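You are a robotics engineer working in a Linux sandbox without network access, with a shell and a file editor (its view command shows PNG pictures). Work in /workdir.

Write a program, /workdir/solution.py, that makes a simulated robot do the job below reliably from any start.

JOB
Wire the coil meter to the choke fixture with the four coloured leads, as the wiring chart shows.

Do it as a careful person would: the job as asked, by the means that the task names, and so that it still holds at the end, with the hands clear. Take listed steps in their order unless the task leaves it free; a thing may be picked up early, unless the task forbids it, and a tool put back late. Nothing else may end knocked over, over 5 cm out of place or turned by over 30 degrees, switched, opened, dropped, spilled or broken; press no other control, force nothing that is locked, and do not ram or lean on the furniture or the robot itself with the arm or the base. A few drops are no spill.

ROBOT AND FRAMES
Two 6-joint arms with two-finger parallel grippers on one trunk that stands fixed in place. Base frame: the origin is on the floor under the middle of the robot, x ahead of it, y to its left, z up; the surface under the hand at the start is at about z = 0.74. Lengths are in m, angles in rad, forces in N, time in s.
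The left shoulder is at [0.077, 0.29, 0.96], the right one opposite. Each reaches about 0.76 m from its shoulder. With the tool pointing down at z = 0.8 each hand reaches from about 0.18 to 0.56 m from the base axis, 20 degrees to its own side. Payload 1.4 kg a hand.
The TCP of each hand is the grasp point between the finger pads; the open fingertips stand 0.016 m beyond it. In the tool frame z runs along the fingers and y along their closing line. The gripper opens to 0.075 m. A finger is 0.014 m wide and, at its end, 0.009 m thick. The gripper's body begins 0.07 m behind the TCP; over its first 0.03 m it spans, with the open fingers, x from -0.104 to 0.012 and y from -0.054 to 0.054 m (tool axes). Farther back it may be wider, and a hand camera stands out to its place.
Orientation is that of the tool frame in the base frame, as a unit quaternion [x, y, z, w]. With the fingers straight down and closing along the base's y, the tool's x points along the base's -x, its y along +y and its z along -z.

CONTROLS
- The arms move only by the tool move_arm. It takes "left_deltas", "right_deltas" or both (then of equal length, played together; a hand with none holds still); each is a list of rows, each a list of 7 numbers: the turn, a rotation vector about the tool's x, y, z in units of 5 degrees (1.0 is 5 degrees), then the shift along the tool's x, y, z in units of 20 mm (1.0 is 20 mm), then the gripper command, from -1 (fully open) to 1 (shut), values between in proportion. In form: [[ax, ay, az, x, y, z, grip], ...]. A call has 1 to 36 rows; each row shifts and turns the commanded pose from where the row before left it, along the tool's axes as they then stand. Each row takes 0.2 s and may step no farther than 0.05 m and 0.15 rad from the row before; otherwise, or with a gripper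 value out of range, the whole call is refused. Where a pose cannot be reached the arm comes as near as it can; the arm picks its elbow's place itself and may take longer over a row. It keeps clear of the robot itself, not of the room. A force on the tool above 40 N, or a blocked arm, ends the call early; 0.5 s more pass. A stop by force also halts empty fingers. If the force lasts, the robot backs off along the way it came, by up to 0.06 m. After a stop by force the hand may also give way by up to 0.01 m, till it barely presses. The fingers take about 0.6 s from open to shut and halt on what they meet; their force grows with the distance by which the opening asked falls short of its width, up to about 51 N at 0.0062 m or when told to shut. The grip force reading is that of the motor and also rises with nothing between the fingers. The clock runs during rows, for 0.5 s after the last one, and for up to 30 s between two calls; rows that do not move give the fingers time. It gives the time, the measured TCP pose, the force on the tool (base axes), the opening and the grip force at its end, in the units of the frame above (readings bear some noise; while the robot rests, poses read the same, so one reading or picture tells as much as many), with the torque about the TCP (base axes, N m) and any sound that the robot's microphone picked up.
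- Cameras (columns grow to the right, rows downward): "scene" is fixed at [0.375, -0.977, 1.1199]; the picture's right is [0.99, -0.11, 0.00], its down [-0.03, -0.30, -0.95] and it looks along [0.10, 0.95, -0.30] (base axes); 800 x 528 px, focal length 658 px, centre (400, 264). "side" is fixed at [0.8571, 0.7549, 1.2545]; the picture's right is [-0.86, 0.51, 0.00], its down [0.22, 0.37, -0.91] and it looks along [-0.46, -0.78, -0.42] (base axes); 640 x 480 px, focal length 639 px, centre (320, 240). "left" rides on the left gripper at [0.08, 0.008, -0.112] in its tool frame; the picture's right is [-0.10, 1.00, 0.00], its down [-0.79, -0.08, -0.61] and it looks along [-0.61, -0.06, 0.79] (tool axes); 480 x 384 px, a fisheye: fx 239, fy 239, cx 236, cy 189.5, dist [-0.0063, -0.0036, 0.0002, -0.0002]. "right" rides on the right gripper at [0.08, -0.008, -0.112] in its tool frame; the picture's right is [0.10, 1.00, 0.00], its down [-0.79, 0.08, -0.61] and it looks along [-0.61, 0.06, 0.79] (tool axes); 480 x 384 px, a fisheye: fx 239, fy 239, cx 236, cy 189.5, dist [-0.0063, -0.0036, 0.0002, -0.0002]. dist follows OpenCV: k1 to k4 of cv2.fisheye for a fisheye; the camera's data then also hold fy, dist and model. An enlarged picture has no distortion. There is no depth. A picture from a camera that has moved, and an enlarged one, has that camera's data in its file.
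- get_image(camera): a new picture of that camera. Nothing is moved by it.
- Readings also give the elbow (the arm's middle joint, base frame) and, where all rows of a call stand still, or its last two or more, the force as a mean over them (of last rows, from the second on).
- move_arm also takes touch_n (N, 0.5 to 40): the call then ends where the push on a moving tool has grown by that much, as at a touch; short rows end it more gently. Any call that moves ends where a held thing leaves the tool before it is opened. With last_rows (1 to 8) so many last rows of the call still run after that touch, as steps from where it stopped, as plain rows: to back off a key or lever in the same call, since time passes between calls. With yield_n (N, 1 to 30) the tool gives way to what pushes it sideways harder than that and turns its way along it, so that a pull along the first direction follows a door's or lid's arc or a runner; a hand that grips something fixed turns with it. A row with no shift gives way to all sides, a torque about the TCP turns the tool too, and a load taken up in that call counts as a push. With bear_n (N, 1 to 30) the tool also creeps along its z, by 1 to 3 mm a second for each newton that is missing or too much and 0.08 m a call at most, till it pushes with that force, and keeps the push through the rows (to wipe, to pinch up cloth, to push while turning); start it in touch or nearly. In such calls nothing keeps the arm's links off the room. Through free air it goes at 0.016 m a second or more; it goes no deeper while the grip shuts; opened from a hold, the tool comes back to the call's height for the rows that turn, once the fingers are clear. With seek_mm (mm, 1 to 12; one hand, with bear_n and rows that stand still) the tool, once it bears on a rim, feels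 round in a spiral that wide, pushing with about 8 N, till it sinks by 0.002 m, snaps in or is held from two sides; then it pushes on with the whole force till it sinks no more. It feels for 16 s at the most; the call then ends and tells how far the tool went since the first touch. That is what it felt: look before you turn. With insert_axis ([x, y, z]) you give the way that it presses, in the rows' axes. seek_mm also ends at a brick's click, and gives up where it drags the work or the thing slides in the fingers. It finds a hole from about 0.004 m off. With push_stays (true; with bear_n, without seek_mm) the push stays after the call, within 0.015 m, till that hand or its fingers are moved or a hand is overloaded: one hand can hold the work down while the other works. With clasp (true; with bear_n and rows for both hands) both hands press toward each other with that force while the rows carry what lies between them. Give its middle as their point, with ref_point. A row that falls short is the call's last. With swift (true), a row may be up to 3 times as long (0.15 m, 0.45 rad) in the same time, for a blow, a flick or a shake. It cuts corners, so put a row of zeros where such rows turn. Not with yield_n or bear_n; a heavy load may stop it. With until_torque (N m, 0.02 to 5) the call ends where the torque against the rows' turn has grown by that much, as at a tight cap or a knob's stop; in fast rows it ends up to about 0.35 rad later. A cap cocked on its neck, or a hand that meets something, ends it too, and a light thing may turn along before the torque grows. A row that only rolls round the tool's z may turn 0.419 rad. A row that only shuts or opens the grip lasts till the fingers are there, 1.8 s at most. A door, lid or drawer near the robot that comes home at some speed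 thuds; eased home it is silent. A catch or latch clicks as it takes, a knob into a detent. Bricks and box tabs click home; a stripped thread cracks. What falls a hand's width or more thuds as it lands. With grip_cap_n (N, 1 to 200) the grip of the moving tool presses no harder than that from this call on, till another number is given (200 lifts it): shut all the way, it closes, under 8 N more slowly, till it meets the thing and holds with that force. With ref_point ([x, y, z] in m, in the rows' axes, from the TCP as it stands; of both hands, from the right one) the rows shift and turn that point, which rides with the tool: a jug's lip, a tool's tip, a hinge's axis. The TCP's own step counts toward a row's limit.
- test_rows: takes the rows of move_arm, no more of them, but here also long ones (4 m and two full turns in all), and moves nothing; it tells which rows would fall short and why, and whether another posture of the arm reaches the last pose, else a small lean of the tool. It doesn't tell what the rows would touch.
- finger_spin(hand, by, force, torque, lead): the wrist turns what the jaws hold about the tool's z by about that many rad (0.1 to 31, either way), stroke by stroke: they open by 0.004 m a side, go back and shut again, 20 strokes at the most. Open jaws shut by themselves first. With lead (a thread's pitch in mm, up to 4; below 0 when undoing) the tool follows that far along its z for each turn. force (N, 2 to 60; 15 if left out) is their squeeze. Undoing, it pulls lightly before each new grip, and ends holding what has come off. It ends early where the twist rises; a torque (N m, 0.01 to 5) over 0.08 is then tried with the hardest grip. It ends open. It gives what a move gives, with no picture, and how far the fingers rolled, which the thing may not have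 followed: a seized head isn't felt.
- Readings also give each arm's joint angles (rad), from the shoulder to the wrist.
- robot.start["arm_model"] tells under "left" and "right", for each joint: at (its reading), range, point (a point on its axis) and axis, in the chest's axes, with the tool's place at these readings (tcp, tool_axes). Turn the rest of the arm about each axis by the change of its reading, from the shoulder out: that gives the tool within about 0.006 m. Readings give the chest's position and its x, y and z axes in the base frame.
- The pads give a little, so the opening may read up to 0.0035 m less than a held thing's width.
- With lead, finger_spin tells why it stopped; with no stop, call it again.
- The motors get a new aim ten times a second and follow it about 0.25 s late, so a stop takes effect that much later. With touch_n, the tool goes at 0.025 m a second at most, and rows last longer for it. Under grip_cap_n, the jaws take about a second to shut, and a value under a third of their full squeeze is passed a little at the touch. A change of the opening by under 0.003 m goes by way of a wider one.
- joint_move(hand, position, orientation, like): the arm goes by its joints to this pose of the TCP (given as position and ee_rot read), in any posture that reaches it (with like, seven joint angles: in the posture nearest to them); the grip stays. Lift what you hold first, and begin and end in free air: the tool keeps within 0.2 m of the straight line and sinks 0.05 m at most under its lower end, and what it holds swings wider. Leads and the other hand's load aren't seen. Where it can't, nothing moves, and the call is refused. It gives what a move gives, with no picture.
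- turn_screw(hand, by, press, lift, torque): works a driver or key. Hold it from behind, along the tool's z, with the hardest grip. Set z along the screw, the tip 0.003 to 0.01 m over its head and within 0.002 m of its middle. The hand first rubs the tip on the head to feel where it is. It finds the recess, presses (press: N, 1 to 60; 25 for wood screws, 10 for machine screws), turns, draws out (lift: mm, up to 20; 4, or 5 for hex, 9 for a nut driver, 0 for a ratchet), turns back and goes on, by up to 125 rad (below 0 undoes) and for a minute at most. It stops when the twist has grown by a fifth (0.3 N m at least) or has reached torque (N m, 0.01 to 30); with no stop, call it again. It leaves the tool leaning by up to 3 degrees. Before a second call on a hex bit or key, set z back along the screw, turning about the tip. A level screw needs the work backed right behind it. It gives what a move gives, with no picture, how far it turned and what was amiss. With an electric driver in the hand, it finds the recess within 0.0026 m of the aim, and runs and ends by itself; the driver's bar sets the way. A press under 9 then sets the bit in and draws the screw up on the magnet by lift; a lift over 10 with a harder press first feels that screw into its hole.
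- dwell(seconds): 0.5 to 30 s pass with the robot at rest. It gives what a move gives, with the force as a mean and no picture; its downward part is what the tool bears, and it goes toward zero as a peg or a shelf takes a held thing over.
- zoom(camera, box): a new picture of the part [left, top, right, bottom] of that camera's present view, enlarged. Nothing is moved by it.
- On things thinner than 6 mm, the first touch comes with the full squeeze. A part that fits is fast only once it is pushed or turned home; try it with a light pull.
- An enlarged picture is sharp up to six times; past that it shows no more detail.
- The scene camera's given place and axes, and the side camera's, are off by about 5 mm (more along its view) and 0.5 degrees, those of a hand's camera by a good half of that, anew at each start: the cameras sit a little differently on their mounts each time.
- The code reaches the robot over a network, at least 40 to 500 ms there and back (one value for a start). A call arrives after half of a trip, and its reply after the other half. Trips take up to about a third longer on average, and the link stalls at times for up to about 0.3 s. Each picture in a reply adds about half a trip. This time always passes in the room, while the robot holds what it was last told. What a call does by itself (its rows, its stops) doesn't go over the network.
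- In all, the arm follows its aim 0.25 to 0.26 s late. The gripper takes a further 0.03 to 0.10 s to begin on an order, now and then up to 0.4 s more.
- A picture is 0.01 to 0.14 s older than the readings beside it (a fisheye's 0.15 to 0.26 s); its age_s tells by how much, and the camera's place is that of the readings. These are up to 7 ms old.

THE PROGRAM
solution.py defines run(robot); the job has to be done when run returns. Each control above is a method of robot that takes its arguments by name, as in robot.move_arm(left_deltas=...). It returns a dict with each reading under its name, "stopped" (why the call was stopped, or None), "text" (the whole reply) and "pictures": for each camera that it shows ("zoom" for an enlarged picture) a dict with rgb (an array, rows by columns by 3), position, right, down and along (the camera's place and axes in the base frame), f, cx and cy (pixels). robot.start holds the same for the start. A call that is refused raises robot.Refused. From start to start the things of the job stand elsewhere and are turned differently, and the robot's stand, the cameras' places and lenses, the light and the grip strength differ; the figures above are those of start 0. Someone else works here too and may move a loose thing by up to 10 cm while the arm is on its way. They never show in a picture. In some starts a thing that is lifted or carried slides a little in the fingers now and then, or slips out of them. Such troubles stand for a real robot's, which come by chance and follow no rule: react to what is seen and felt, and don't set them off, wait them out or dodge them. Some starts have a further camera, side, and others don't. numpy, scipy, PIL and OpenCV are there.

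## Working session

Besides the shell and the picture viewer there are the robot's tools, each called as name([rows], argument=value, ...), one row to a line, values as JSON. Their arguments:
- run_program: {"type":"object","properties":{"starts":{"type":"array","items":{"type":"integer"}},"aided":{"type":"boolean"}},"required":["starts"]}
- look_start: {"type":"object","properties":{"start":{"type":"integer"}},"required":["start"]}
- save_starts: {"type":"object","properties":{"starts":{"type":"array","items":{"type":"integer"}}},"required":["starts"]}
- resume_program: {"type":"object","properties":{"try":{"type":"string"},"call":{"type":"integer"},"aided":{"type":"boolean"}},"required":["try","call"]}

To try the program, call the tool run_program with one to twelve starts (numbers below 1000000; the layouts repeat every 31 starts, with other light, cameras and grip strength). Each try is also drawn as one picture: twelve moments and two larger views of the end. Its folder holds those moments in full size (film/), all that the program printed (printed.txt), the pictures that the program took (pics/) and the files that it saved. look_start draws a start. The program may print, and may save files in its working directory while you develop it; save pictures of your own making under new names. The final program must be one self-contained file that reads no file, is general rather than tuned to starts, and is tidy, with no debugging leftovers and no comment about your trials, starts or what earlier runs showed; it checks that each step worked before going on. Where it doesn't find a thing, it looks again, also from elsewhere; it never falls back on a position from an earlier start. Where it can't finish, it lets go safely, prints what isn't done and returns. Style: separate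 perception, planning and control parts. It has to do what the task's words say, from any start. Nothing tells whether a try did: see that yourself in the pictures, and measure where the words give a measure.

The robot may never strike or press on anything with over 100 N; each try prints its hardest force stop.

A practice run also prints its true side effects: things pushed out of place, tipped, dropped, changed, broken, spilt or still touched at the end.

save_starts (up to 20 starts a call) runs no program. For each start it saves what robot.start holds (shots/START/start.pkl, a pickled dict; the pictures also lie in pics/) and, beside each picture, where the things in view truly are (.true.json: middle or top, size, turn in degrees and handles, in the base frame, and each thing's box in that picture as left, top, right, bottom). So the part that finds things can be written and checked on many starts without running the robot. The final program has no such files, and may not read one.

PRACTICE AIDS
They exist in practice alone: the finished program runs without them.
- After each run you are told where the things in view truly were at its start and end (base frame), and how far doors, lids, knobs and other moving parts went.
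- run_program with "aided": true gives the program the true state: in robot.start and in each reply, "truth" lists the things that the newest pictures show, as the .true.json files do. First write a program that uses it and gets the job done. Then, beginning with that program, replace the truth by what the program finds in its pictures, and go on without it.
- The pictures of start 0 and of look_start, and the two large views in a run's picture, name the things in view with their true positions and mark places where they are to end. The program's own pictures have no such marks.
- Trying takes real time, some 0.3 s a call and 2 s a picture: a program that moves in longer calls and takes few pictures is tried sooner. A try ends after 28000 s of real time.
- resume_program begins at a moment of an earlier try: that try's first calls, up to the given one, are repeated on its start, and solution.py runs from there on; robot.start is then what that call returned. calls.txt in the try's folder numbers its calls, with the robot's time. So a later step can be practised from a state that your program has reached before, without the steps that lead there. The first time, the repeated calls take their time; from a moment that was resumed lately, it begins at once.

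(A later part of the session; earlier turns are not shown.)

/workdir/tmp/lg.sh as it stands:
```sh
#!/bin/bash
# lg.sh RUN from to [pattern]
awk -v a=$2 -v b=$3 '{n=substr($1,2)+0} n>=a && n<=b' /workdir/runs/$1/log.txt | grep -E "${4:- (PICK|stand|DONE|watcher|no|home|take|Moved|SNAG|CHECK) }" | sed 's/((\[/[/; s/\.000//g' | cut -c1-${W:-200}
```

```bash
cd /workdir; grep -nE "play .*(stop|block|reach|force)" runs/036_start125/log.txt | cut -c1-260 | head -30; echo; for f in runs/03[3-6]*/log.txt; do grep -B1 -H " SNAG " $f | grep -E "play|TUG" | cut -c6-200; done | head -90
```

```text
791:#426 664s play right 5 [0.4 -0.5 1.5] strain 32.5 F (0.100 0.300 -0.400) w 0.011 (right hand out of reach, approached as far as the arm can: row 4 (row 4: the arm is stretched; short by 0.011 m and 0.035 rad))
885:#476 751s play right 5 [0.4 -0.5 1.5] strain 45.4 F (0.400 -0.200 -0.300) w 0.011 (right hand out of reach, approached as far as the arm can: row 3 (row 3: the arm is stretched; short by 0.01 m and 0.035 rad))
900:#489 774s play right 5 [0.305 -0.354 0.758] strain 29.9 F (2.3 -0.300 0.900) w 0.026 (right hand out of reach, approached as far as the arm can: row 1 (row 1: the arm would meet the robot's body; short by 0.007 m and 0.017 rad))
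1169:#623 993s play right 5 [0.5 -0.4 1.4] strain 43.5 F (-0.400 0.000 -1.000) w 0.011 (right hand out of reach, approached as far as the arm can: row 2 (row 2: joint 3 at its end (1 is at the shoulder); short by 0.009 m and 0.035 rad))
1172:#624 994s play right 6 [0.4 -0.4 1.4] strain 41.4 F (-0.300 1.200 -2.6) w 0.011 (right hand out of reach, approached as far as the arm can: row 2 (row 2: joint 3 at its end (1 is at the shoulder); short by 0.022 m and 0.07 rad))
1173:#625 996s play right 7 [0.5 -0.3 1.4] strain 96.6 F (0.700 0.000 2.0) w 0.011 (right hand out of reach, approached as far as the arm can: row 3 (row 3: joint 3 at its end (1 is at the shoulder); short by 0.035 m and 0.087 rad))
1176:#628 1000s play right 8 [0.5 -0.3 1.3] strain 12.0 F (0.900 -0.600 1.600) w 0.026 (right hand out of reach, approached as far as the arm can: row 6 (row 6: joint 3, 4 at its end (1 is at the shoulder); short by 0.013 m and 0.035 rad))
1179:#630 1007s play right 17 [0.498 -0.324 1.291] strain 353.4 F (1.600 -0.500 3.8) w 0.026 (right hand out of reach, approached as far as the arm can: row 2 (row 2: joint 3, 4 at its end (1 is at the shoulder); short by 0.012 m and 0.035 rad))
1180:#631 1008s play right 17 [0.503 -0.323 1.275] strain 334.1 F (0.000 -0.300 -3.2) w 0.026 (right hand out of reach, approached as far as the arm can: row 2 (row 2: joint 4 at its end (1 is at the shoulder); short by 0.024 m and 0.07 rad))
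1182:#632 1009s play right 17 [0.507 -0.322 1.264] strain 454.3 F (-0.800 0.700 -1.400) w 0.026 (right hand out of reach, approached as far as the arm can: row 2 (row 2: joint 4 at its end (1 is at the shoulder); short by 0.027 m and 0.07 rad))

034_start108/log.txt-#448 747s play right 8 [0.389 0.013 0.900] strain 52.6 F (-1.800 -11.9 -4.6) w 0.011 
034_start94/log.txt-#378 704s play right 6 [0.363 -0.258 0.909] strain 24.8 F (0.900 0.300 0.000) w 0.011 (stops so far: 1)
034_start94/log.txt-#433 807s TUG 31.1 [0.327 -0.523 0.955] [1.000 0.000 -0.800] 11.4
034_start94/log.txt-#461 861s play right 6 [0.352 -0.324 0.915] strain 24.4 F (1.000 0.100 -0.300) w 0.011 (stops so far: 1)
034_start94/log.txt-#581 1070s play right 5 [0.454 -0.424 0.952] strain 25.1 F (1.600 -0.100 0.500) w 0.011 (stops so far: 1)
034_start94/log.txt-#642 1178s TUG 36.2 [0.317 -0.524 0.944] [-2.4 0.4 -2.1] 11.2
034_start94/log.txt-#669 1227s play right 5 [0.447 -0.508 0.925] strain 25.6 F (2.7 -1.900 0.000) w 0.011 (stops so far: 1)
034_start94/log.txt-#748 1373s play right 5 [0.412 -0.389 0.939] strain 24.5 F (1.400 0.100 0.400) w 0.010 (stops so far: 1)
034_start94/log.txt-#835 1530s play right 7 [0.364 -0.262 0.918] strain 26.3 F (-0.800 -0.800 -0.600) w 0.011 (stops so far: 1)
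034_start94/log.txt-#916 1680s play right 6 [0.365 -0.261 0.913] strain 24.7 F (1.000 0.200 -0.800) w 0.011 (stops so far: 1)
034_start94/log.txt-#972 1789s TUG 33.6 [0.291 -0.520 0.950] [-1.8 0.4 -0.2] 11.2
036_start125/log.txt-#387 602s play right 5 [0.441 -0.171 0.947] strain 24.6 F (1.800 0.700 -0.200) w 0.011 
036_start125/log.txt-#426 664s TUG 0.919 [0.4 -0.5 1.5] [0.100 0.300 -0.400] 11.0
036_start125/log.txt-#476 751s TUG 0.985 [0.4 -0.5 1.5] [0.400 -0.200 -0.300] 11.4
036_start125/log.txt-#584 930s play right 6 [0.429 -0.172 0.939] strain 28.0 F (1.200 0.800 1.200) w 0.011 
036_start125/log.txt-#623 993s TUG 1.956 [0.5 -0.4 1.4] [-0.400 0.000 -1.000] 11.5
036_start125/log.txt-#751 1179s TUG 29.6 [0.287 -0.569 0.940] [-0.200 -0.300 -0.800] 11.7
036_start125/log.txt-#753 1183s play right 6 [0.270 -0.600 0.840] strain 33.2 F (0.100 -0.400 -0.100) w 0.012 
036_start125/log.txt-#850 1359s play right 6 [0.400 -0.127 0.938] strain 25.7 F (1.600 1.100 -0.400) w 0.011 
036_start125/log.txt-#1010 1611s play right 5 [0.472 -0.306 0.936] strain 24.3 F (-1.700 -0.800 -0.500) w 0.011 
036_start133/log.txt-#514 841s TUG 3.4 [0.4 0.2 1.3] [0.3 -1.4 -1.5] 11.2
036_start133/log.txt-#559 929s TUG 3.1 [0.4 0.2 1.3] [1.6 -1.3 -1.2] 11.3
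036_start133/log.txt-#886 1513s TUG 2.3 [0.396 -0.076 1.067] [-0.3 0.8 -1.5] 11.3
036_start133/log.txt-#914 1563s play left 14 [0.470 0.001 0.901] strain 38.3 F (0.800 -0.600 -1.300) w 0.011 (stops so far: 2)
036_start133/log.txt-#950 1614s TUG 2.4 [0.409 -0.109 1.081] [0.600 -0.400 -0.100] 11.2
036_start133/log.txt-#998 1691s TUG 1.077 [0.399 -0.107 0.964] [0.600 -0.100 0.100] 11.6
036_start142/log.txt-#256 465s play left 6 [0.408 -0.101 0.876] strain 43.6 F (3.7 3.0 -0.800) w 0.011 
036_start142/log.txt-#331 602s play left 6 [0.407 -0.102 0.869] strain 44.6 F (2.7 5.2 -0.300) w 0.011 
036_start142/log.txt-#405 736s play left 6 [0.406 -0.111 0.876] strain 34.3 F (1.600 6.4 -0.700) w 0.011 
036_start142/log.txt-#479 868s play left 6 [0.415 -0.113 0.867] strain 38.2 F (2.6 4.0 -0.100) w 0.011 
```

```bash
cd /workdir; cat src/p90_dev.py; cat src/p05_chain.py; sed -n 1,60p runs/036_start125/calls.txt | cut -c1-250
```

```text
import time, pickle, sys
np.set_printoptions(precision=3, suppress=True, linewidth=250)
LIMIT = 1100
RESUME = 51
FORCE_UNPLUG = False
TEST_PUT = False
TEST_EDGE = False
TEST_HOIST = 0
STOP_AFTER = None
DEVSTATE = {"calls": 0, "truth": [], "log": None, "clock": 0}


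def _short(x):
    if isinstance(x, (float, np.floating)):
        return f"{x:.3f}" if abs(x) < 2 else f"{x:.1f}"
    if isinstance(x, np.ndarray):
        return "[" + " ".join(f"{v:.3f}" if np.abs(x).max() < 1.3 else f"{v:.1f}" for v in x.ravel()) + "]"
    if isinstance(x, (list, tuple)):
        return "(" + " ".join(map(_short, x)) + ")"
    return str(x)


def note(*a):
    if DEVSTATE["log"] is None:
        DEVSTATE["log"] = open("log.txt", "w")
    print(f"#{DEVSTATE['calls']} {DEVSTATE['clock']:.0f}s", *map(_short, a), file=DEVSTATE["log"], flush=True)


def odd(reply):
    return [l for l in reply["text"].split("\n") if not l.startswith(("left_", "right_", "chest", "clock", "left joints", "right joints", "truth"))] or ""


def truth(colour):
    return [(np.array(t["centre"]), t.get("yaw"), t.get("tilt")) for t in DEVSTATE["truth"] if t["name"] == colour + " plug"]


def record(hand, view):
    with open("views.pkl", "ab") as f:
        pickle.dump(dict(call=DEVSTATE["calls"], side=hand.side, p=view.pose.p, R=view.pose.R, reading=hand.reading, state=hand.estimate.state.copy(),
                         mount=(hand.mount.p, hand.mount.R), width=hand.width, truth=DEVSTATE["truth"]), f)


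class Recorder:
    def __init__(self, robot):
        self._robot, self.start, self.Refused = robot, robot.start, robot.Refused
        self.resumed = "arm_model" not in robot.start or robot.start.get("clock", 0) > 3
        if self.resumed:
            saved = pickle.load(open(f"/workdir/shots/{RESUME}/start.pkl", "rb"))
            self.start = {**saved, **robot.dwell(seconds=0.5)}
            self.start["pictures"] = {**saved["pictures"], **{side: robot.get_image(camera=side)["pictures"][side] for side in ("left", "right")}}

    def __getattr__(self, name):
        def call(**kw):
            reply = getattr(self._robot, name)(**kw)
            DEVSTATE["calls"] += 1
            if DEVSTATE["calls"] == LIMIT:
                raise CannotFinish("dev limit")
            DEVSTATE["clock"] = reply.get("clock", DEVSTATE["clock"])
            if reply.get("pictures") and "truth" in reply:
                DEVSTATE["truth"] = reply["truth"]
            return reply
        return call


def resumed(cell, robot):
    if robot.resumed:
        for kind in KINDS:
            for colour in COLOURS:
                cell.standing[colour, kind] = 0.004
            cell.inspect(kind)
        for colour in COLOURS:
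            if cell.loose_count(colour) < 2:
                cell.caught.pop(colour, None)
            cell.remember(colour, [])
        note("standing", [(c, k.name) for c, k in cell.standing])


def dev_job(job):
    cell = job.cell
    if TEST_PUT and cell.estimate.box(METER).p[0] > 0.47:
        kind, turn, shift = [(FIXTURE, 0.3, [0.05, -0.01, 0]), (METER, -0.3, [0.045, 0.02, 0])][int(cell.estimate.box(METER).p[1] > 0.15)]
        box = cell.estimate.box(kind)
        cell.disturbed[kind] = box.turned(rotation(turn * UP), box_middle(box)).shifted(shift)
    if TEST_EDGE and cell.estimate.box(METER).p[0] < 0.47:
        plain = Handling.lay_out
        Handling.lay_out = lambda self, anchor, mate, landing, spot, grip, held_back=None: plain(self, anchor, mate, landing - [0.17 * bool(held_back), 0, 0], spot, grip, held_back)
    if TEST_HOIST:
        Cell.hold_down = lambda self, hand, kind: hand.pose.p
        for k in range(TEST_HOIST):
            colour = ("green", "yellow")[k % 2]
            job.failed = []
            job.draw_out(colour, METER, cell.locate_plugs(colour))
        raise CannotFinish("test over")
    if FORCE_UNPLUG:
        colour = job.order[0]
        kind = job.boxes_for(colour)[0]
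        if job.connect(colour, kind):
            job.unplug(colour, kind)
    if job.cell.robot.resumed:
        job.homes = {"red": -0.3, "green": -0.4, "blue": 0.3, "yellow": 0.4}
        job.order = ["blue"]


# ======================================================================
# Geometry: the arm's joints
# ======================================================================

class Chain:
    """Kinematics of one arm: a swivel, three parallel hinges and two crossing wrist axes."""

    SQUARE = np.array([0, 0, np.pi / 2, 0, np.pi / 2, 0])

    def __init__(self, model, chest):
        used = [i for i, (low, high) in enumerate(model["range"]) if high > low]
        self.limits = np.array(model["range"], float)[used]
        self.zero = np.array(model["at"], float)[used]
        self.points = chest.apply(np.array(model["point"], float)[used])
        self.axes = unit(np.array(model["axis"], float)[used]) @ chest.R.T
        self.tool = chest @ Pose(model["tcp"], nearest_rotation(np.array(model["tool_axes"]).T))
        self.tool, self.points, self.axes = self.links(self.SQUARE)
        self.zero = self.SQUARE
        self.points[:, 1] = self.points[0, 1]
        self.axes = np.round(self.axes)
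        self.crossing = np.array([self.points[4, 0], self.points[0, 1], self.points[5, 2]])

    def links(self, q):
        """The tool's pose, and a point on each joint's axis with that axis."""
        moved, points, axes = Pose(np.zeros(3)), [], []
        for point, axis, angle in zip(self.points, self.axes, q - self.zero):
            points.append(moved.apply(point))
            axes.append(moved.R @ axis)
            moved = moved.turned(rotation(axes[-1] * angle), points[-1])
        return moved @ self.tool, np.array(points), np.array(axes)

    def pose(self, q):
        return self.links(q)[0]

    def jacobian(self, q, point):
        """How a point on the tool shifts, and how the tool turns, with each joint."""
        _, points, axes = self.links(q)
        return np.vstack([np.cross(axes, point - points).T, axes.T])

    def angles(self, pose):
        """Joint angles for a pose, elbow up; out of reach the elbow comes out straight."""
        def planar(v):
            return complex(v[2], v[0])

        swivel, shoulder, elbow, wrist = self.points[:4]
        turn = pose.R @ self.tool.R.T
        crossing = pose.p + turn @ (self.crossing - self.tool.p)
        q1 = heading(crossing - swivel) * self.axes[0, 2]
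        undo = rotation(-q1 * self.axes[0])
        hinge, sideways, roll = self.axes[3:]
        pointing, across = undo @ turn @ roll, (undo @ turn).T @ hinge
        q5 = np.arcsin(np.clip(pointing @ np.cross(sideways, roll), -1, 1))
        q6 = np.arctan2(np.cross(across, hinge) @ roll, across @ hinge)
        pitch = np.angle(planar(pointing) / planar(roll))
        reach = (planar(undo @ (crossing - swivel) + swivel - shoulder)
                 - np.exp(1j * pitch) * planar(self.crossing - wrist))
        upper, fore = planar(elbow - shoulder), planar(wrist - elbow)
        cosine = (abs(reach) ** 2 - abs(upper) ** 2 - abs(fore) ** 2) / (2 * abs(upper * fore))
        q3 = np.arccos(np.clip(cosine, -1, 1)) - np.angle(fore / upper)
        q2 = np.angle(reach / (upper + np.exp(1j * q3) * fore))
        return self.zero + [q1, q2, q3, wrap(pitch - q2 - q3), q5, q6]
1 0.1 s zoom
2 0.5 s get_image
3 2.2 s zoom
4 3.0 s zoom
5 3.5 s get_image
6 5.2 s zoom
7 9.7 s move_arm
8 12.5 s move_arm
9 12.6 s zoom
10 16.1 s move_arm
11 16.2 s zoom
12 20.0 s move_arm
13 20.0 s get_image
14 22.6 s move_arm
15 22.7 s get_image
16 26.2 s move_arm
17 31.0 s move_arm
18 31.1 s zoom
19 34.6 s move_arm
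20 34.7 s zoom
21 38.5 s move_arm
22 38.6 s get_image
23 41.3 s move_arm
24 41.4 s get_image
25 45.2 s move_arm
26 48.0 s move_arm
27 48.1 s get_image
28 48.9 s zoom
29 51.6 s move_arm
30 51.7 s zoom
31 53.2 s move_arm
32 53.3 s zoom
33 55.0 s move_arm
34 56.0 s move_arm
35 56.0 s zoom
36 57.3 s move_arm
37 59.0 s move_arm
38 60.6 s move_arm
39 62.2 s move_arm
40 63.8 s move_arm
41 65.4 s move_arm
42 67.0 s move_arm
43 69.0 s move_arm
44 73.0 s move_arm
45 73.1 s zoom
46 73.6 s zoom
47 76.4 s move_arm
48 76.5 s zoom
49 77.0 s zoom
50 79.7 s move_arm
51 79.8 s zoom
52 80.3 s zoom
53 83.0 s move_arm
54 83.1 s zoom
55 83.7 s zoom
56 86.6 s move_arm
57 87.4 s move_arm
58 89.4 s move_arm
59 90.2 s move_arm
60 91.6 s move_arm
```

```bash
cd /workdir; grep -E "play right" runs/036_start125/log.txt | awk '{n=substr($1,2)+0; if(n<392) print}' | cut -c1-150
```

```text
#7 10s play right 15 [0.227 -0.500 0.987] strain 2.6 F (0.700 -1.000 0.000) w 0.075 
#17 31s play right 21 [0.407 0.046 0.898] strain 5.4 F (0.100 -0.100 0.000) w 0.075 
#19 35s play right 10 [0.339 -0.171 0.880] strain 1.333 F (-0.500 0.000 0.500) w 0.075 
#21 38s play right 11 [0.283 -0.412 0.941] strain 3.8 F (-1.200 0.400 -0.400) w 0.075 
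#23 41s play right 6 [0.320 -0.354 0.961] strain 3.4 F (0.200 -0.800 0.300) w 0.075 
#25 45s play right 11 [0.227 -0.497 0.989] strain 1.894 F (-0.700 0.100 0.500) w 0.075 
#44 73s play right 17 [0.382 -0.185 1.012] strain 4.0 F (0.300 -0.200 -0.200) w 0.075 
#74 117s play right 17 [0.228 -0.501 0.989] strain 2.6 F (-1.600 1.700 -2.2) w 0.075 
#95 151s play right 15 [0.273 -0.361 1.002] strain 2.9 F (1.100 -1.000 0.400) w 0.075 
#120 189s play right 15 [0.225 -0.497 0.989] strain 2.8 F (-0.500 -1.500 0.400) w 0.075 
#131 205s play right 19 [0.423 -0.029 0.885] strain 2.3 F (-0.400 0.200 0.500) w 0.075 
#133 208s play right 6 [0.423 -0.032 0.818] strain 1.420 F (0.300 0.000 -0.100) w 0.000 
#134 209s play right 4 [0.421 -0.033 0.803] strain 1.581 F (0.600 -0.600 2.4) w 0.000 
#135 212s play right 10 [0.419 -0.033 0.802] strain 40.3 F (0.800 0.100 8.1) w 0.000 
#169 268s play right 7 [0.417 -0.037 0.838] strain 3.9 F (-0.800 -1.300 0.200) w 0.000 
#177 284s play right 20 [0.228 -0.499 0.992] strain 2.5 F (1.600 -0.500 1.200) w 0.075 
#200 319s play right 16 [0.358 -0.255 1.013] strain 1.542 F (2.1 -0.700 1.400) w 0.075 
#225 357s play right 16 [0.224 -0.500 0.991] strain 3.4 F (-0.900 1.800 0.100) w 0.075 
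#246 389s play right 15 [0.237 -0.452 1.000] strain 0.861 F (1.200 -0.600 0.500) w 0.075 
#276 440s play right 11 [0.288 -0.492 0.844] strain 3.5 F (-1.700 -0.100 0.300) w 0.075 
#279 444s play right 10 [0.299 -0.442 0.793] strain 4.2 F (-1.300 0.200 0.600) w 0.030 
#281 445s play right 4 [0.292 -0.442 0.771] strain 0.780 F (-0.300 -0.700 0.100) w 0.030 
#283 447s play right 5 [0.291 -0.442 0.759] strain 5.4 F (-1.000 1.200 2.8) w 0.030 
#285 448s play right 2 [0.290 -0.441 0.760] strain 0.979 F (1.800 0.000 0.700) w 0.011 
#286 450s play right 5 [0.293 -0.442 0.814] strain 3.3 F (0.100 0.600 -0.100) w 0.011 
#287 452s play right 5 [0.297 -0.444 0.884] strain 1.491 F (0.400 -0.100 -0.300) w 0.011 
#288 454s play right 6 [0.321 -0.407 0.903] strain 2.2 F (1.500 0.300 0.900) w 0.011 
#289 456s play right 7 [0.348 -0.344 0.904] strain 2.6 F (1.300 0.200 0.500) w 0.011 
#290 457s play right 6 [0.362 -0.283 0.913] strain 3.3 F (1.700 -0.300 -0.200) w 0.011 
#291 459s play right 6 [0.362 -0.236 0.912] strain 3.4 F (1.400 -0.200 0.200) w 0.011 
#292 461s play right 6 [0.361 -0.234 0.845] strain 2.7 F (0.600 -0.800 0.400) w 0.011 
#296 469s play right 8 [0.361 -0.233 0.821] strain 0.959 F (-0.500 0.800 0.700) w 0.011 
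#299 472s play right 6 [0.358 -0.233 0.813] strain 0.735 F (0.900 1.000 1.000) w 0.011 
#302 475s play right 6 [0.359 -0.233 0.812] strain 1.027 F (0.300 0.500 1.600) w 0.011 
#305 478s play right 6 [0.357 -0.233 0.813] strain 0.367 F (0.300 -0.500 -1.100) w 0.011 
#308 483s play right 17 [0.358 -0.234 0.800] strain 1.178 F (1.400 -0.300 -0.200) w 0.011 
#311 485s play right 1 [0.358 -0.234 0.800] strain 1.225 F (0.500 0.500 -0.700) w 0.026 
#312 489s play right 13 [0.365 -0.237 0.807] strain 0.950 F (-0.500 -0.700 0.000) w 0.026 
#314 490s play right 1 [0.365 -0.237 0.808] strain 0.173 F (0.100 1.100 0.500) w 0.011 
#315 495s play right 22 [0.365 -0.237 0.803] strain 0.488 F (-2.1 -0.100 0.500) w 0.011 (heard: snap)
#316 496s play right 1 [0.366 -0.237 0.803] strain 0.499 F (-0.800 0.900 0.600) w 0.026 
#318 498s play right 5 [0.335 -0.226 0.817] strain 2.9 F (1.000 -0.600 -1.200) w 0.026 
#320 506s play right 14 [0.284 -0.482 0.850] strain 6.5 F (-0.400 -0.700 0.500) w 0.026 
#323 510s play right 14 [0.297 -0.496 0.793] strain 4.4 F (-1.200 0.500 0.700) w 0.030 
#325 512s play right 4 [0.293 -0.494 0.774] strain 3.7 F (0.300 -0.200 0.600) w 0.030 
#327 514s play right 5 [0.297 -0.495 0.761] strain 5.6 F (-0.800 1.000 4.0) w 0.030 
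#329 515s play right 2 [0.299 -0.496 0.762] strain 3.2 F (-1.700 0.000 0.000) w 0.011 
#330 517s play right 5 [0.301 -0.496 0.827] strain 3.4 F (0.400 -0.900 -1.300) w 0.011 
#331 518s play right 5 [0.301 -0.496 0.902] strain 4.4 F (-0.300 0.300 0.400) w 0.011 
#332 520s play right 6 [0.354 -0.444 0.898] strain 2.8 F (0.100 0.000 0.000) w 0.011 
#333 522s play right 5 [0.393 -0.387 0.894] strain 3.4 F (-0.100 0.500 0.800) w 0.011 
#334 523s play right 5 [0.424 -0.325 0.893] strain 2.5 F (-0.700 0.600 -0.600) w 0.011 
#335 525s play right 5 [0.446 -0.250 0.893] strain 2.3 F (3.0 0.800 0.100) w 0.011 
#336 526s play right 5 [0.456 -0.170 0.900] strain 2.1 F (-1.400 -0.900 -0.800) w 0.011 
#337 528s play right 5 [0.452 -0.105 0.904] strain 4.2 F (-0.800 -0.300 -0.500) w 0.011 
#338 530s play right 5 [0.439 -0.035 0.916] strain 4.8 F (-0.100 0.400 -0.700) w 0.011 
#339 532s play right 7 [0.437 -0.016 0.859] strain 1.934 F (-0.400 0.300 0.800) w 0.011 
#343 539s play right 6 [0.433 -0.019 0.836] strain 2.6 F (0.300 -0.200 0.600) w 0.011 
#346 542s play right 6 [0.430 -0.017 0.830] strain 1.792 F (0.400 -0.500 0.000) w 0.011 
#349 545s play right 6 [0.431 -0.018 0.829] strain 0.987 F (0.800 -0.700 0.300) w 0.011 
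#352 551s play right 19 [0.431 -0.019 0.815] strain 1.116 F (-1.600 -0.500 1.400) w 0.011 
#355 553s play right 1 [0.431 -0.019 0.815] strain 0.978 F (0.100 -0.800 -0.300) w 0.026 
#356 556s play right 13 [0.431 -0.018 0.823] strain 9.1 F (-3.2 -0.700 2.6) w 0.026 
#358 558s play right 3 [0.435 -0.017 0.820] strain 6.8 F (-3.8 -0.400 2.5) w 0.026 
#360 560s play right 3 [0.437 -0.017 0.819] strain 5.5 F (-4.3 -0.500 3.4) w 0.026 
#362 562s play right 2 [0.439 -0.018 0.817] strain 3.8 F (-5.4 -0.800 1.700) w 0.026 
#364 564s play right 1 [0.441 -0.017 0.818] strain 1.950 F (-3.7 0.100 2.6) w 0.011 
#365 570s play right 27 [0.441 -0.018 0.813] strain 0.503 F (-6.1 -0.900 2.8) w 0.011 (heard: snap)
#366 571s play right 1 [0.450 -0.021 0.812] strain 9.9 F (-4.0 -2.0 2.0) w 0.026 
#368 573s play right 5 [0.440 -0.023 0.825] strain 24.0 F (0.500 1.800 -0.800) w 0.026 
#370 581s play right 16 [0.390 -0.331 0.844] strain 23.3 F (-1.100 -0.200 0.200) w 0.026 
#371 582s play right 4 [0.370 -0.317 0.843] strain 1.443 F (-0.100 -0.200 -0.900) w 0.026 
#374 586s play right 10 [0.375 -0.311 0.783] strain 16.9 F (-4.6 -0.400 1.100) w 0.019 
#375 588s play right 7 [0.385 -0.315 0.800] strain 3.4 F (0.400 -0.100 0.800) w 0.019 
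#377 590s play right 4 [0.379 -0.315 0.771] strain 3.5 F (-0.300 0.900 0.100) w 0.019 
#379 592s play right 6 [0.381 -0.315 0.759] strain 3.1 F (-1.700 0.200 0.900) w 0.019 
#380 593s play right 2 [0.381 -0.315 0.759] strain 6.8 F (0.000 0.900 2.7) w 0.019 
#382 594s play right 2 [0.378 -0.314 0.760] strain 2.0 F (1.300 0.200 0.100) w 0.011 
#383 596s play right 5 [0.414 -0.316 0.807] strain 2.4 F (0.600 -1.300 -1.200) w 0.011 
#384 597s play right 5 [0.462 -0.321 0.869] strain 7.4 F (-1.200 0.400 -0.500) w 0.011 
#385 599s play right 5 [0.491 -0.297 0.908] strain 13.2 F (3.4 0.700 0.100) w 0.011 
#386 601s play right 5 [0.477 -0.229 0.931] strain 16.9 F (1.500 -0.500 0.400) w 0.011 
#387 602s play right 5 [0.441 -0.171 0.947] strain 24.6 F (1.800 0.700 -0.200) w 0.011 
#388 604s play right 6 [0.477 -0.228 0.933] strain 18.0 F (-1.900 0.500 -1.800) w 0.011 
#389 606s play right 6 [0.502 -0.318 0.898] strain 24.1 F (-5.9 0.700 -1.100) w 0.011 
#390 608s play right 6 [0.443 -0.320 0.840] strain 7.2 F (1.400 -1.200 -0.200) w 0.011 
#391 609s play right 6 [0.376 -0.311 0.763] strain 4.6 F (-3.8 0.500 1.300) w 0.011 
```

```bash
cd /workdir; W=230 tmp/lg.sh 036_start133 0 1200 " (PICK|DONE|SNAG|DRAW|END|EDGE|UNPLUG|NOPICK|caught|DRAG|SPREAD|HOLD|PULL) " | head -120;  grep -nE "play .*(stop |block|reach|force)" runs/036_start133/log.txt | cut -c1-260 | head -30
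```

```text
#24 41s caught {'red': array([ 0.36 , -0.308,  0.74 ])} [-0.223 -0.634 0.402]
#27 45s END green fixture 2 2
#27 45s PICK green right [0.372 -0.473 0.745] 173.5 -32   None [0.387 -0.456 0.746] -95.0 90) ([0.383 -0.499 0.746] -95.0 90))
#66 106s DONE green fixture -0.653 [0.389 -0.276 0.787] -115.0 0) ([0.383 -0.493 0.747] -45.0 90))
#70 114s END green meter 1 1
#70 114s PICK green right [0.367 -0.502 0.745] -136.9 -32   None [0.389 -0.276 0.787] -115.0 0) ([0.383 -0.493 0.747] -45.0 90))
#108 176s DONE green meter 0.053 [0.389 -0.276 0.787] -115.0 1) ([0.454 -0.057 0.800] -69.0 3))
#112 184s END red fixture 2 2
#112 184s DRAW red [0.360 -0.308 0.740]
#112 184s PICK red right [0.287 -0.342 0.745] -153.7 24   ([0.334 -0.567 0.746] 180.0) [0.297 -0.335 0.747] -62.0 90) ([0.318 -0.374 0.747] -61.0 90))
#124 206s HOLD left [0.408 -0.125 0.790] [0.407 -0.122 0.789] [-1.0 0.3 9.3] 0.107
#160 268s EDGE red [0 0 0] [0.334 -0.507 0.740] 1 [0.350 -0.555 0.872] -81.0 132) ([0.404 -0.491 0.747] -114.0 90))
#172 290s END red fixture 2 2
#172 290s PICK red right [0.338 -0.576 0.745] -171.6 -32   None [0.357 -0.561 0.746] -80.0 90) ([0.407 -0.483 0.747] -113.0 90))
#224 365s DONE red fixture -0.369 [0.420 -0.173 0.786] -66.0 1) ([0.401 -0.455 0.747] 149.0 90))
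#228 374s END red meter 1 1
#228 374s PICK red right [0.386 -0.467 0.745] -122.6 -12   None [0.419 -0.173 0.786] -66.0 1) ([0.401 -0.455 0.747] 149.0 90))
#275 449s DONE red meter -0.145 [0.420 -0.173 0.786] -66.0 0) ([0.454 0.087 0.800] 91.0 2))
#279 457s END yellow meter 2 2
#279 457s PICK yellow left [0.375 0.276 0.744] 144.6 -32   None [0.383 0.321 0.746] -120.0 90) ([0.363 0.286 0.746] -123.0 90))
#315 514s DONE yellow meter 0.182 [0.390 0.331 0.747] 42.0 90) ([0.454 0.051 0.800] -107.0 2))
#319 522s END yellow fixture 1 1
#319 522s PICK yellow left [0.403 0.321 0.745] 130.7 -32   None [0.390 0.331 0.747] 42.0 90) ([0.453 0.051 0.800] -107.0 1))
#375 604s DONE yellow fixture 0.078 [0.431 -0.139 0.786] 146.0 3) ([0.453 0.051 0.800] -108.0 1))
#383 615s END blue meter 2 2
#383 615s PICK blue left [0.335 0.139 0.744] -176.1 24  regrip ([0.334 0.093 0.746] 180.0) [0.345 0.163 0.748] -114.0 85) ([0.329 0.144 0.747] -84.0 90))
#491 802s END blue meter 2 1
#491 802s DRAW blue None
#491 802s PICK blue left [0.366 0.023 0.747] -164.9 24   ([0.334 0.363 0.746] 180.0) [0.359 0.032 0.751] 109.0 66) ([0.413 0.121 0.747] 139.0 90))
#514 841s SNAG 3.4 [0.4 0.2 1.3]
#533 881s END blue meter 2 0
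#533 881s DRAW blue None
#533 881s PICK blue left [0.455 -0.001 0.797] 133.2 12   ([0.334 0.363 0.746] 180.0) [0.455 0.012 0.795] 43.0 90) ([0.402 0.017 0.750] 117.0 70))
#559 929s SNAG 3.1 [0.4 0.2 1.3]
#580 967s END blue meter 2 1
#580 967s PICK blue left [0.386 0.010 0.760] -170.9 12  regrip ([0.319 -0.057 0.746] 180.0) [0.457 0.016 0.795] -120.0 90) ([0.380 0.016 0.761] -172.0 38))
#596 994s END blue meter 2 1
#596 994s PICK blue left [0.467 0.002 0.800] 147.5 12  regrip ([0.334 -0.027 0.746] 165.0) [0.457 0.016 0.795] -121.0 90) ([0.379 0.016 0.761] -170.0 39))
#667 1095s DONE blue meter 9.3 [0.456 -0.022 0.807] 22.0 10) ([0.344 0.037 0.748] -128.0 82))
#672 1103s END blue fixture 1 1
#672 1103s PICK blue left [0.352 0.029 0.745] 171.8 12  regrip ([0.319 -0.027 0.746] 165.0) [0.453 -0.022 0.807] 32.0 5) ([0.344 0.037 0.748] -129.0 83))
#763 1238s DONE blue fixture 0.125 [0.452 -0.021 0.807] 29.0 3) ([0.398 -0.219 0.786] 165.0 3))
#835 1424s DONE blue meter 9.0 [0.458 -0.020 0.806] 50.0 13) ([0.398 -0.218 0.786] 165.0 1))
#846 1442s END yellow meter 2 2
#846 1442s PICK yellow left [0.364 -0.036 0.745] 59.5 -32   None [0.370 -0.026 0.747] 151.0 90) ([0.387 -0.077 0.750] 17.0 70))
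#869 1486s END yellow meter 2 1
#869 1486s DRAW yellow None
#869 1486s PICK yellow left [0.368 -0.042 0.746] 58.2 24   ([0.334 0.363 0.746] 180.0) [0.370 -0.026 0.747] 151.0 90) ([0.387 -0.077 0.750] 17.0 70))
#886 1513s SNAG 2.3 [0.396 -0.076 1.067]
#902 1540s END yellow meter 2 2
#902 1540s PICK yellow left [0.387 0.019 0.746] 93.1 0   None [0.383 0.037 0.750] 24.0 73) ([0.378 -0.049 0.754] 12.0 60))
#914 1563s SNAG 38.3 [0.470 0.001 0.901]
#924 1578s END yellow meter 2 2
#924 1578s DRAW yellow [0.415 -0.082 0.740]
#924 1578s PICK yellow left [0.387 0.018 0.747] 106.4 24   ([0.334 0.363 0.746] 180.0) [0.381 0.034 0.750] 30.0 70) ([0.380 -0.050 0.754] 7.0 60))
#950 1614s SNAG 2.4 [0.409 -0.109 1.081]
#976 1654s END yellow meter 2 1
#976 1654s DRAW yellow [0.415 -0.082 0.740]
#976 1654s PICK yellow left [0.364 -0.062 0.747] 162.4 24   ([0.334 0.333 0.746] 180.0) [0.510 -0.048 0.803] -15.0 56) ([0.358 -0.053 0.752] -12.0 65))
#998 1691s SNAG 1.077 [0.399 -0.107 0.964]
#1021 1730s END yellow meter 2 0
#1021 1730s DRAW yellow [0.415 -0.082 0.740]
#1021 1730s SPREAD yellow
#1023 1735s DRAG yellow [0.397 -0.041 0.754] [0.416 -0.095 0.746] 0.060) ([0.426 -0.108 0.746] 0.075) ([0.435 -0.119 0.746] 0.090) ([0.446 -0.130 0.746] 0.105) ([0.458 -0.140 0.746] 0.120))
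#1025 1738s DRAG yellow [0.438 -0.218 0.772] [0.425 -0.096 0.746] 0.135) ([0.416 -0.089 0.746] 0.150) ([0.488 -0.063 0.746] 0.165) ([0.508 -0.039 0.746] 0.195))
#1025 1738s NOPICK yellow meter [0.507 -0.005 0.795] 21.0 89) ([0.399 -0.029 0.750] -6.0 70))
#1033 1746s DRAW yellow [0.415 -0.082 0.740]
#1046 1764s END yellow meter 2 0
#1046 1764s DRAW yellow [0.415 -0.082 0.740]
#1048 1769s DRAG yellow [0.401 -0.040 0.749] [0.417 -0.095 0.746] 0.060) ([0.426 -0.107 0.746] 0.075) ([0.437 -0.120 0.746] 0.090) ([0.447 -0.128 0.746] 0.105) ([0.461 -0.140 0.746] 0.120))
#1050 1772s DRAG yellow [0.437 -0.216 0.772] [0.475 -0.086 0.746] 0.135) ([0.414 -0.087 0.746] 0.150) ([0.404 -0.076 0.746] 0.165) ([0.500 -0.051 0.746] 0.180))
#1050 1772s SPREAD yellow
#1050 1772s NOPICK yellow meter [0.507 -0.005 0.795] 21.0 89) ([0.399 -0.029 0.750] -6.0 70))
#1061 1787s DRAW yellow [0.415 -0.082 0.740]
#1070 1795s END yellow meter 2 0
#1070 1795s DRAW yellow [0.415 -0.082 0.740]
#1072 1803s DRAG yellow [0.400 -0.040 0.748] [0.418 -0.095 0.746] 0.060) ([0.427 -0.107 0.746] 0.075) ([0.437 -0.118 0.746] 0.090) ([0.448 -0.128 0.746] 0.105) ([0.460 -0.138 0.746] 0.120) ([0.502 -0.146 0.746] 0.165))
#1079 1825s DRAG yellow [0.507 -0.017 0.792] [0.566 -0.069 0.746] 0.060) ([0.558 -0.113 0.746] 0.105) ([0.546 -0.126 0.746] 0.120) ([0.533 -0.138 0.746] 0.135) ([0.522 -0.147 0.746] 0.150) ([0.511 -0.155 0.746] 0.165) ([0.489 -0.1
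#1079 1825s SPREAD yellow
#1079 1825s NOPICK yellow meter [0.507 -0.005 0.795] 21.0 89) ([0.399 -0.029 0.750] -6.0 70))
969:#514 841s play left 5 [0.4 0.2 1.3] strain 128.1 F (0.300 -1.400 -1.500) w 0.011 (stops so far: 1 stopped in row 5 (left hand): the arm was blocked; the commanded pose is now the measured one)
1057:#559 929s play left 5 [0.4 0.2 1.3] strain 153.0 F (1.600 -1.300 -1.200) w 0.011 (stops so far: 2 stopped in row 5 (left hand): the arm was blocked; the commanded pose is now the measured one)
1067:#567 943s play left 8 [0.485 0.034 1.181] strain 116.2 F (1.200 -1.400 0.600) w 0.011 (left hand out of reach, approached as far as the arm can: row 2 (row 2: joint 4 at its end (1 is at the shoulder); short by 0.005 m and 0.035 rad) stops so far: 2)
1403:#765 1243s play left 11 [0.355 -0.145 0.891] strain 175.3 F (0.000 -0.300 -0.800) w 0.026 (left hand out of reach, approached as far as the arm can: row 4 (row 4: the arm can't take that pose from this posture; short by 0.009 m and 0.035 rad) stops so far
1476:#799 1348s play left 25 [0.342 0.550 1.105] strain 139.0 F (-2.2 -1.600 -2.5) w 0.026 (left hand out of reach, approached as far as the arm can: row 22 (row 22: joint 4 at its end (1 is at the shoulder); short by 0.01 m and 0.017 rad) stops so far: 2)
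1559:#848 1454s play left 31 [0.240 -0.151 0.843] strain 176.4 F (1.800 -4.8 1.300) w 0.030 (left hand out of reach, approached as far as the arm can: row 28 (row 28: the arm would meet the robot's body; short by 0.037 m and 0.087 rad) stops so far: 2)
1560:#849 1455s play left 13 [0.239 -0.154 0.856] strain 183.2 F (-0.300 2.1 0.000) w 0.030 (left hand out of reach, approached as far as the arm can: row 2 (row 2: joint 4 at its end (1 is at the shoulder); short by 0.017 m and 0.017 rad) stops so far: 2)
1562:#851 1456s play left 7 [0.237 -0.145 0.843] strain 26.0 F (1.000 -3.4 3.3) w 0.030 (left hand out of reach, approached as far as the arm can: row 3 (row 3: the arm would meet the robot's body; short by 0.018 m and 0.035 rad) stops so far: 2)
1564:#852 1458s play left 30 [0.238 -0.156 0.871] strain 1073.7 F (1.300 -4.8 0.500) w 0.030 (left hand out of reach, approached as far as the arm can: row 2 (row 2: joint 4 at its end (1 is at the shoulder); short by 0.01 m and 0.017 rad) stops so far: 2)
1565:#853 1459s play left 30 [0.237 -0.155 0.880] strain 1069.1 F (0.100 0.400 -0.100) w 0.030 (left hand out of reach, approached as far as the arm can: row 2 (row 2: joint 4 at its end (1 is at the shoulder); short by 0.026 m and 0.052 rad) stops so far: 2)
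1566:#854 1462s play right 19 [0.411 -0.206 0.936] strain 194.2 F (-3.6 -1.400 -1.300) w 0.026 (right hand out of reach, approached as far as the arm can: row 11 (row 11: the arm would meet the other arm; short by 0.011 m and 0.017 rad) stops so far: 2)
1568:#856 1465s play right 11 [0.413 -0.204 0.954] strain 204.1 F (-0.600 -0.400 -0.200) w 0.026 (right hand out of reach, approached as far as the arm can: row 3 (row 3: the arm would meet the other arm; short by 0.014 m and 0.017 rad) stops so far: 2)
1571:#858 1469s play left 20 [0.239 -0.158 0.899] strain 207.2 F (0.800 0.000 -0.100) w 0.030 (left hand out of reach, approached as far as the arm can: row 2 (row 2: joint 4 at its end (1 is at the shoulder); short by 0.01 m and 0.017 rad) stops so far: 2)
1572:#859 1471s play left 19 [0.274 -0.140 0.917] strain 166.5 F (-1.700 4.3 -0.400) w 0.030 (left hand out of reach, approached as far as the arm can: row 5 (row 5: joint 4 at its end (1 is at the shoulder); short by 0.013 m and 0.122 rad) stops so far: 2)
1574:#860 1472s play left 27 [0.318 -0.108 0.925] strain 952.3 F (-2.3 5.6 -0.100) w 0.030 (left hand out of reach, approached as far as the arm can: row 3 (row 3: joint 4 at its end (1 is at the shoulder); short by 0.02 m and 0.052 rad) stops so far: 2)
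1575:#861 1474s play left 26 [0.366 -0.073 0.930] strain 893.2 F (-1.800 4.5 -1.500) w 0.030 (left hand out of reach, approached as far as the arm can: row 3 (row 3: joint 4 at its end (1 is at the shoulder); short by 0.01 m and 0.017 rad) stops so far: 2)
1576:#862 1476s play right 17 [0.396 -0.256 0.936] strain 178.0 F (-3.7 -1.300 -1.200) w 0.026 (right hand out of reach, approached as far as the arm can: row 10 (row 10: the arm would meet the other arm; short by 0.028 m and 0.052 rad) stops so far: 2)
1578:#864 1479s play right 11 [0.404 -0.266 0.958] strain 201.3 F (-0.600 -0.800 -0.100) w 0.026 (right hand out of reach, approached as far as the arm can: row 3 (row 3: the arm would meet the other arm; short by 0.018 m and 0.035 rad) stops so far: 2)
1621:#886 1513s play left 6 [0.396 -0.076 1.067] strain 66.1 F (-0.300 0.800 -1.500) w 0.011 (left hand out of reach, approached as far as the arm can: row 2 (row 2: joint 4 at its end (1 is at the shoulder); short by 0.007 m and 0.035 rad) stops so far: 2)
1726:#950 1614s play left 6 [0.409 -0.109 1.081] strain 84.9 F (0.600 -0.400 -0.100) w 0.011 (left hand out of reach, approached as far as the arm can: row 1 (row 1: the arm can't take that pose from this posture; short by 0.008 m and 0.035 rad) stops so far: 
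1729:#951 1615s play left 6 [0.411 -0.104 1.095] strain 54.9 F (-1.700 2.2 -1.800) w 0.011 (left hand out of reach, approached as far as the arm can: row 2 (row 2: the arm can't take that pose from this posture; short by 0.025 m and 0.07 rad) stops so far: 2)
1730:#952 1617s play left 9 [0.412 -0.093 1.103] strain 76.8 F (0.000 -1.300 -0.200) w 0.011 (left hand out of reach, approached as far as the arm can: row 2 (row 2: the arm can't take that pose from this posture; short by 0.017 m and 0.052 rad) stops so far: 
1825:#998 1691s play left 6 [0.399 -0.107 0.964] strain 40.9 F (0.600 -0.100 0.100) w 0.012 (left hand out of reach, approached as far as the arm can: row 4 (row 4: joint 4 at its end (1 is at the shoulder); short by 0.016 m and 0.07 rad) stops so far: 2)
1828:#999 1692s play left 6 [0.399 -0.105 0.967] strain 19.1 F (-1.100 2.5 0.500) w 0.012 (left hand out of reach, approached as far as the arm can: row 1 (row 1: the arm can't take that pose from this posture; short by 0.008 m and 0.017 rad) stops so far: 2)
2061:#1076 1818s play left 19 [0.401 0.520 1.061] strain 172.5 F (2.6 1.400 1.500) w 0.026 (left hand out of reach, approached as far as the arm can: row 14 (row 14: joint 4 at its end (1 is at the shoulder); short by 0.02 m and 0.035 rad) stops so far: 2)
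2091:#1090 1865s play left 21 [0.353 0.554 1.092] strain 139.5 F (0.500 0.300 1.400) w 0.026 (left hand out of reach, approached as far as the arm can: row 18 (row 18: joint 4 at its end (1 is at the shoulder); short by 0.038 m and 0.07 rad) stops so far: 2)
```

```bash
cd /workdir; W=230 tmp/lg.sh 036_start142 0 1200 " (PICK|DONE|SNAG|DRAW|END|EDGE|UNPLUG|NOPICK|caught|DRAG|SPREAD|HOLD|PULL) " | head -120;  grep -nE "play .*(stop |block|reach|force)" runs/036_start142/log.txt | cut -c1-260 | head -30
```

```text
#24 46s caught {'blue': array([0.552, 0.156, 0.74 ])} [-0.223 -0.634 0.386]
#28 53s END yellow meter 2 2
#28 53s PICK yellow left [0.336 0.341 0.746] -161.1 -32   None [0.306 0.383 0.746] -70.0 90) ([0.321 0.342 0.746] -70.0 90))
#81 150s DONE yellow meter -0.030 [0.338 0.374 0.747] -129.0 90) ([0.454 0.101 0.801] -106.0 3))
#85 158s END yellow fixture 1 1
#85 158s PICK yellow left [0.355 0.368 0.746] 139.3 -32   None [0.338 0.375 0.747] -129.0 90) ([0.454 0.101 0.801] -106.0 1))
#130 236s DONE yellow fixture -0.351 [0.454 -0.085 0.786] 169.0 2) ([0.453 0.101 0.801] -107.0 1))
#134 244s END blue meter 2 2
#134 244s DRAW blue [0.552 0.156 0.740]
#134 244s PICK blue left [0.425 0.235 0.745] 149.0 24   ([0.342 0.417 0.746] 180.0) [0.433 0.277 0.746] -120.0 90) ([0.411 0.239 0.747] -120.0 90))
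#146 266s HOLD right [0.437 -0.031 0.804] [0.436 -0.031 0.802] [-0.8 -0.5 9.5] 0.112
#183 333s EDGE blue [0 0 0] [0.342 0.357 0.740] 1 [0.314 0.353 0.747] -47.0 90) ([0.317 0.419 0.866] -79.0 146))
#195 355s END blue meter 2 2
#195 355s PICK blue left [0.330 0.358 0.745] -140.2 -32   None [0.313 0.356 0.747] -49.0 90) ([0.318 0.416 0.747] -87.0 90))
#232 422s DONE blue meter 0.594 [0.454 0.029 0.800] -129.0 4) ([0.443 0.399 0.748] 0 80))
#238 434s END blue fixture 1 1
#238 434s PICK blue left [0.462 0.391 0.747] 126.4 -32   None [0.454 0.029 0.800] -129.0 1) ([0.443 0.399 0.748] 0 80))
#256 465s SNAG 43.6 [0.408 -0.101 0.876]
#269 488s END blue fixture 1 1
#269 488s DRAW blue [0.519 0.155 0.740]
#269 488s PICK blue left [0.463 0.399 0.747] 87.0 24   ([0.342 0.357 0.746] 180.0) [0.453 0.029 0.800] -128.0 1) ([0.446 0.405 0.750] -19.0 70))
#282 514s HOLD right [0.437 -0.032 0.804] [0.437 -0.033 0.802] [0.2 0.4 8.9] 0.286
#313 572s END blue fixture 1 1
#313 572s PICK blue left [0.346 0.377 0.746] -144.8 -32   None [0.453 0.029 0.800] -128.0 1) ([0.326 0.377 0.749] -38.0 74))
#331 602s SNAG 44.6 [0.407 -0.102 0.869]
#345 626s END blue fixture 1 1
#345 626s DRAW blue [0.430 0.154 0.740]
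#345 626s PICK blue left [0.346 0.380 0.745] -133.7 24   ([0.342 0.327 0.746] 180.0) [0.453 0.029 0.800] -126.0 1) ([0.327 0.380 0.747] -42.0 85))
#357 648s HOLD right [0.438 -0.032 0.804] [0.437 -0.033 0.802] [-1.0 -0.6 8.2] 0.279
#388 707s END blue fixture 1 1
#388 707s PICK blue left [0.341 0.335 0.746] -140.7 -32   None [0.453 0.029 0.800] -126.0 1) ([0.323 0.335 0.747] -52.0 86))
#405 736s SNAG 34.3 [0.406 -0.111 0.876]
#418 757s END blue fixture 1 1
#418 757s DRAW blue [0.431 0.154 0.740]
#418 757s PICK blue left [0.341 0.333 0.745] -129.9 24   ([0.417 0.357 0.746] 180.0) [0.453 0.029 0.800] -125.0 1) ([0.323 0.333 0.747] -38.0 90))
#430 780s HOLD right [0.439 -0.032 0.804] [0.439 -0.035 0.803] [0.9 0.0 10.2] 0.235
#462 839s END blue fixture 1 1
#462 839s PICK blue left [0.419 0.364 0.745] -155.4 -12   None [0.453 0.029 0.800] -125.0 1) ([0.399 0.365 0.747] -66.0 90))
#479 868s SNAG 38.2 [0.415 -0.113 0.867]
#492 890s END blue fixture 1 1
#492 890s DRAW blue [0.504 0.152 0.740]
#492 890s PICK blue left [0.417 0.359 0.745] -145.9 24   ([0.357 0.357 0.746] -150.0) [0.453 0.029 0.800] -123.0 1) ([0.397 0.361 0.747] 126.0 90))
#504 913s HOLD right [0.440 -0.032 0.804] [0.439 -0.034 0.802] [-0.1 0.8 8.6] 0.251
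#533 968s NOPICK blue fixture [0.453 0.029 0.800] -123.0 1) ([0.338 0.356 0.747] 125.0 90))
#533 968s UNPLUG blue meter [0.453 0.029 0.800] -123.0 1) ([0.338 0.356 0.747] 125.0 90))
#541 986s PULL 11.0 23.8 [0.300 0.100 0.600] 0.011
#581 1056s EDGE blue [0 0 0] [0.342 0.357 0.740] 1 [0.319 0.419 0.858] -94.0 62) ([0.533 0.188 0.751] -150.0 106))
#597 1080s END blue meter 2 1
#597 1080s DRAW blue None
#597 1080s PICK blue left [0.343 0.342 0.744] 149.8 24   ([0.342 0.417 0.746] 180.0) [0.326 0.344 0.747] 61.0 90) ([0.533 0.188 0.751] -149.0 106))
#609 1102s HOLD right [0.439 -0.031 0.804] [0.438 -0.031 0.802] [0.8 -0.3 8.6] 0.234
#643 1163s EDGE blue [0 -0.040 0] [0.342 0.357 0.740] 0 [0.323 0.419 0.869] 133.0 126) ([0.431 0.362 0.747] -97.0 90))
#677 1224s EDGE blue [0 -0.040 0] [0.342 0.317 0.740] 0 [0.321 0.419 0.868] 142.0 141) ([0.443 0.343 0.747] -79.0 90))
#723 1310s END blue meter 2 2
#723 1310s PICK blue left [0.505 0.288 0.747] -85.2 -32   None [0.323 0.416 0.748] 86.0 83) ([0.487 0.291 0.751] 177.0 106))
#736 1332s END blue meter 2 2
#736 1332s PICK blue left [0.343 0.415 0.745] -171.7 -32   None [0.323 0.416 0.748] 87.0 83) ([0.494 0.291 0.751] -171.0 108))
#775 1399s DONE blue meter 0.292 [0.454 0.029 0.800] 25.0 3) ([0.479 0.265 0.747] 77.0 90))
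#779 1407s END blue fixture 1 1
#779 1407s PICK blue left [0.496 0.260 0.745] 165.7 0   None [0.454 0.029 0.800] 25.0 1) ([0.479 0.265 0.747] 77.0 90))
#835 1500s DONE blue fixture -0.035 [0.453 0.029 0.800] 25.0 0) ([0.431 -0.190 0.786] 144.0 3))
#839 1509s END green fixture 2 2
#839 1509s PICK green right [0.294 -0.431 0.744] 148.6 -32   None [0.296 -0.426 0.746] -121.0 90) ([0.273 -0.464 0.746] -121.0 90))
#881 1580s DONE green fixture -0.497 [0.422 -0.225 0.786] -86.0 1) ([0.287 -0.474 0.747] 127.0 90))
#885 1589s END green meter 1 1
#885 1589s PICK green right [0.285 -0.480 0.745] -143.9 -32   None [0.422 -0.225 0.786] -86.0 1) ([0.287 -0.474 0.747] 127.0 90))
#924 1658s DONE green meter 0.335 [0.422 -0.225 0.786] -86.0 1) ([0.454 -0.007 0.800] 67.0 3))
#928 1666s END red fixture 2 2
#928 1666s PICK red right [0.280 -0.337 0.745] 174.8 -32   None [0.278 -0.331 0.747] -94.0 90) ([0.279 -0.375 0.747] -89.0 90))
#970 1738s DONE red fixture -0.032 [0.446 -0.120 0.786] -81.0 2) ([0.289 -0.372 0.747] -62.0 90))
#974 1746s END red meter 1 1
#974 1746s PICK red right [0.292 -0.381 0.745] -152.9 -32   None [0.446 -0.120 0.786] -81.0 1) ([0.290 -0.374 0.747] -62.0 90))
#1014 1818s DONE red meter -0.094 [0.446 -0.120 0.786] -81.0 1) ([0.454 0.137 0.800] -37.0 3))
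```

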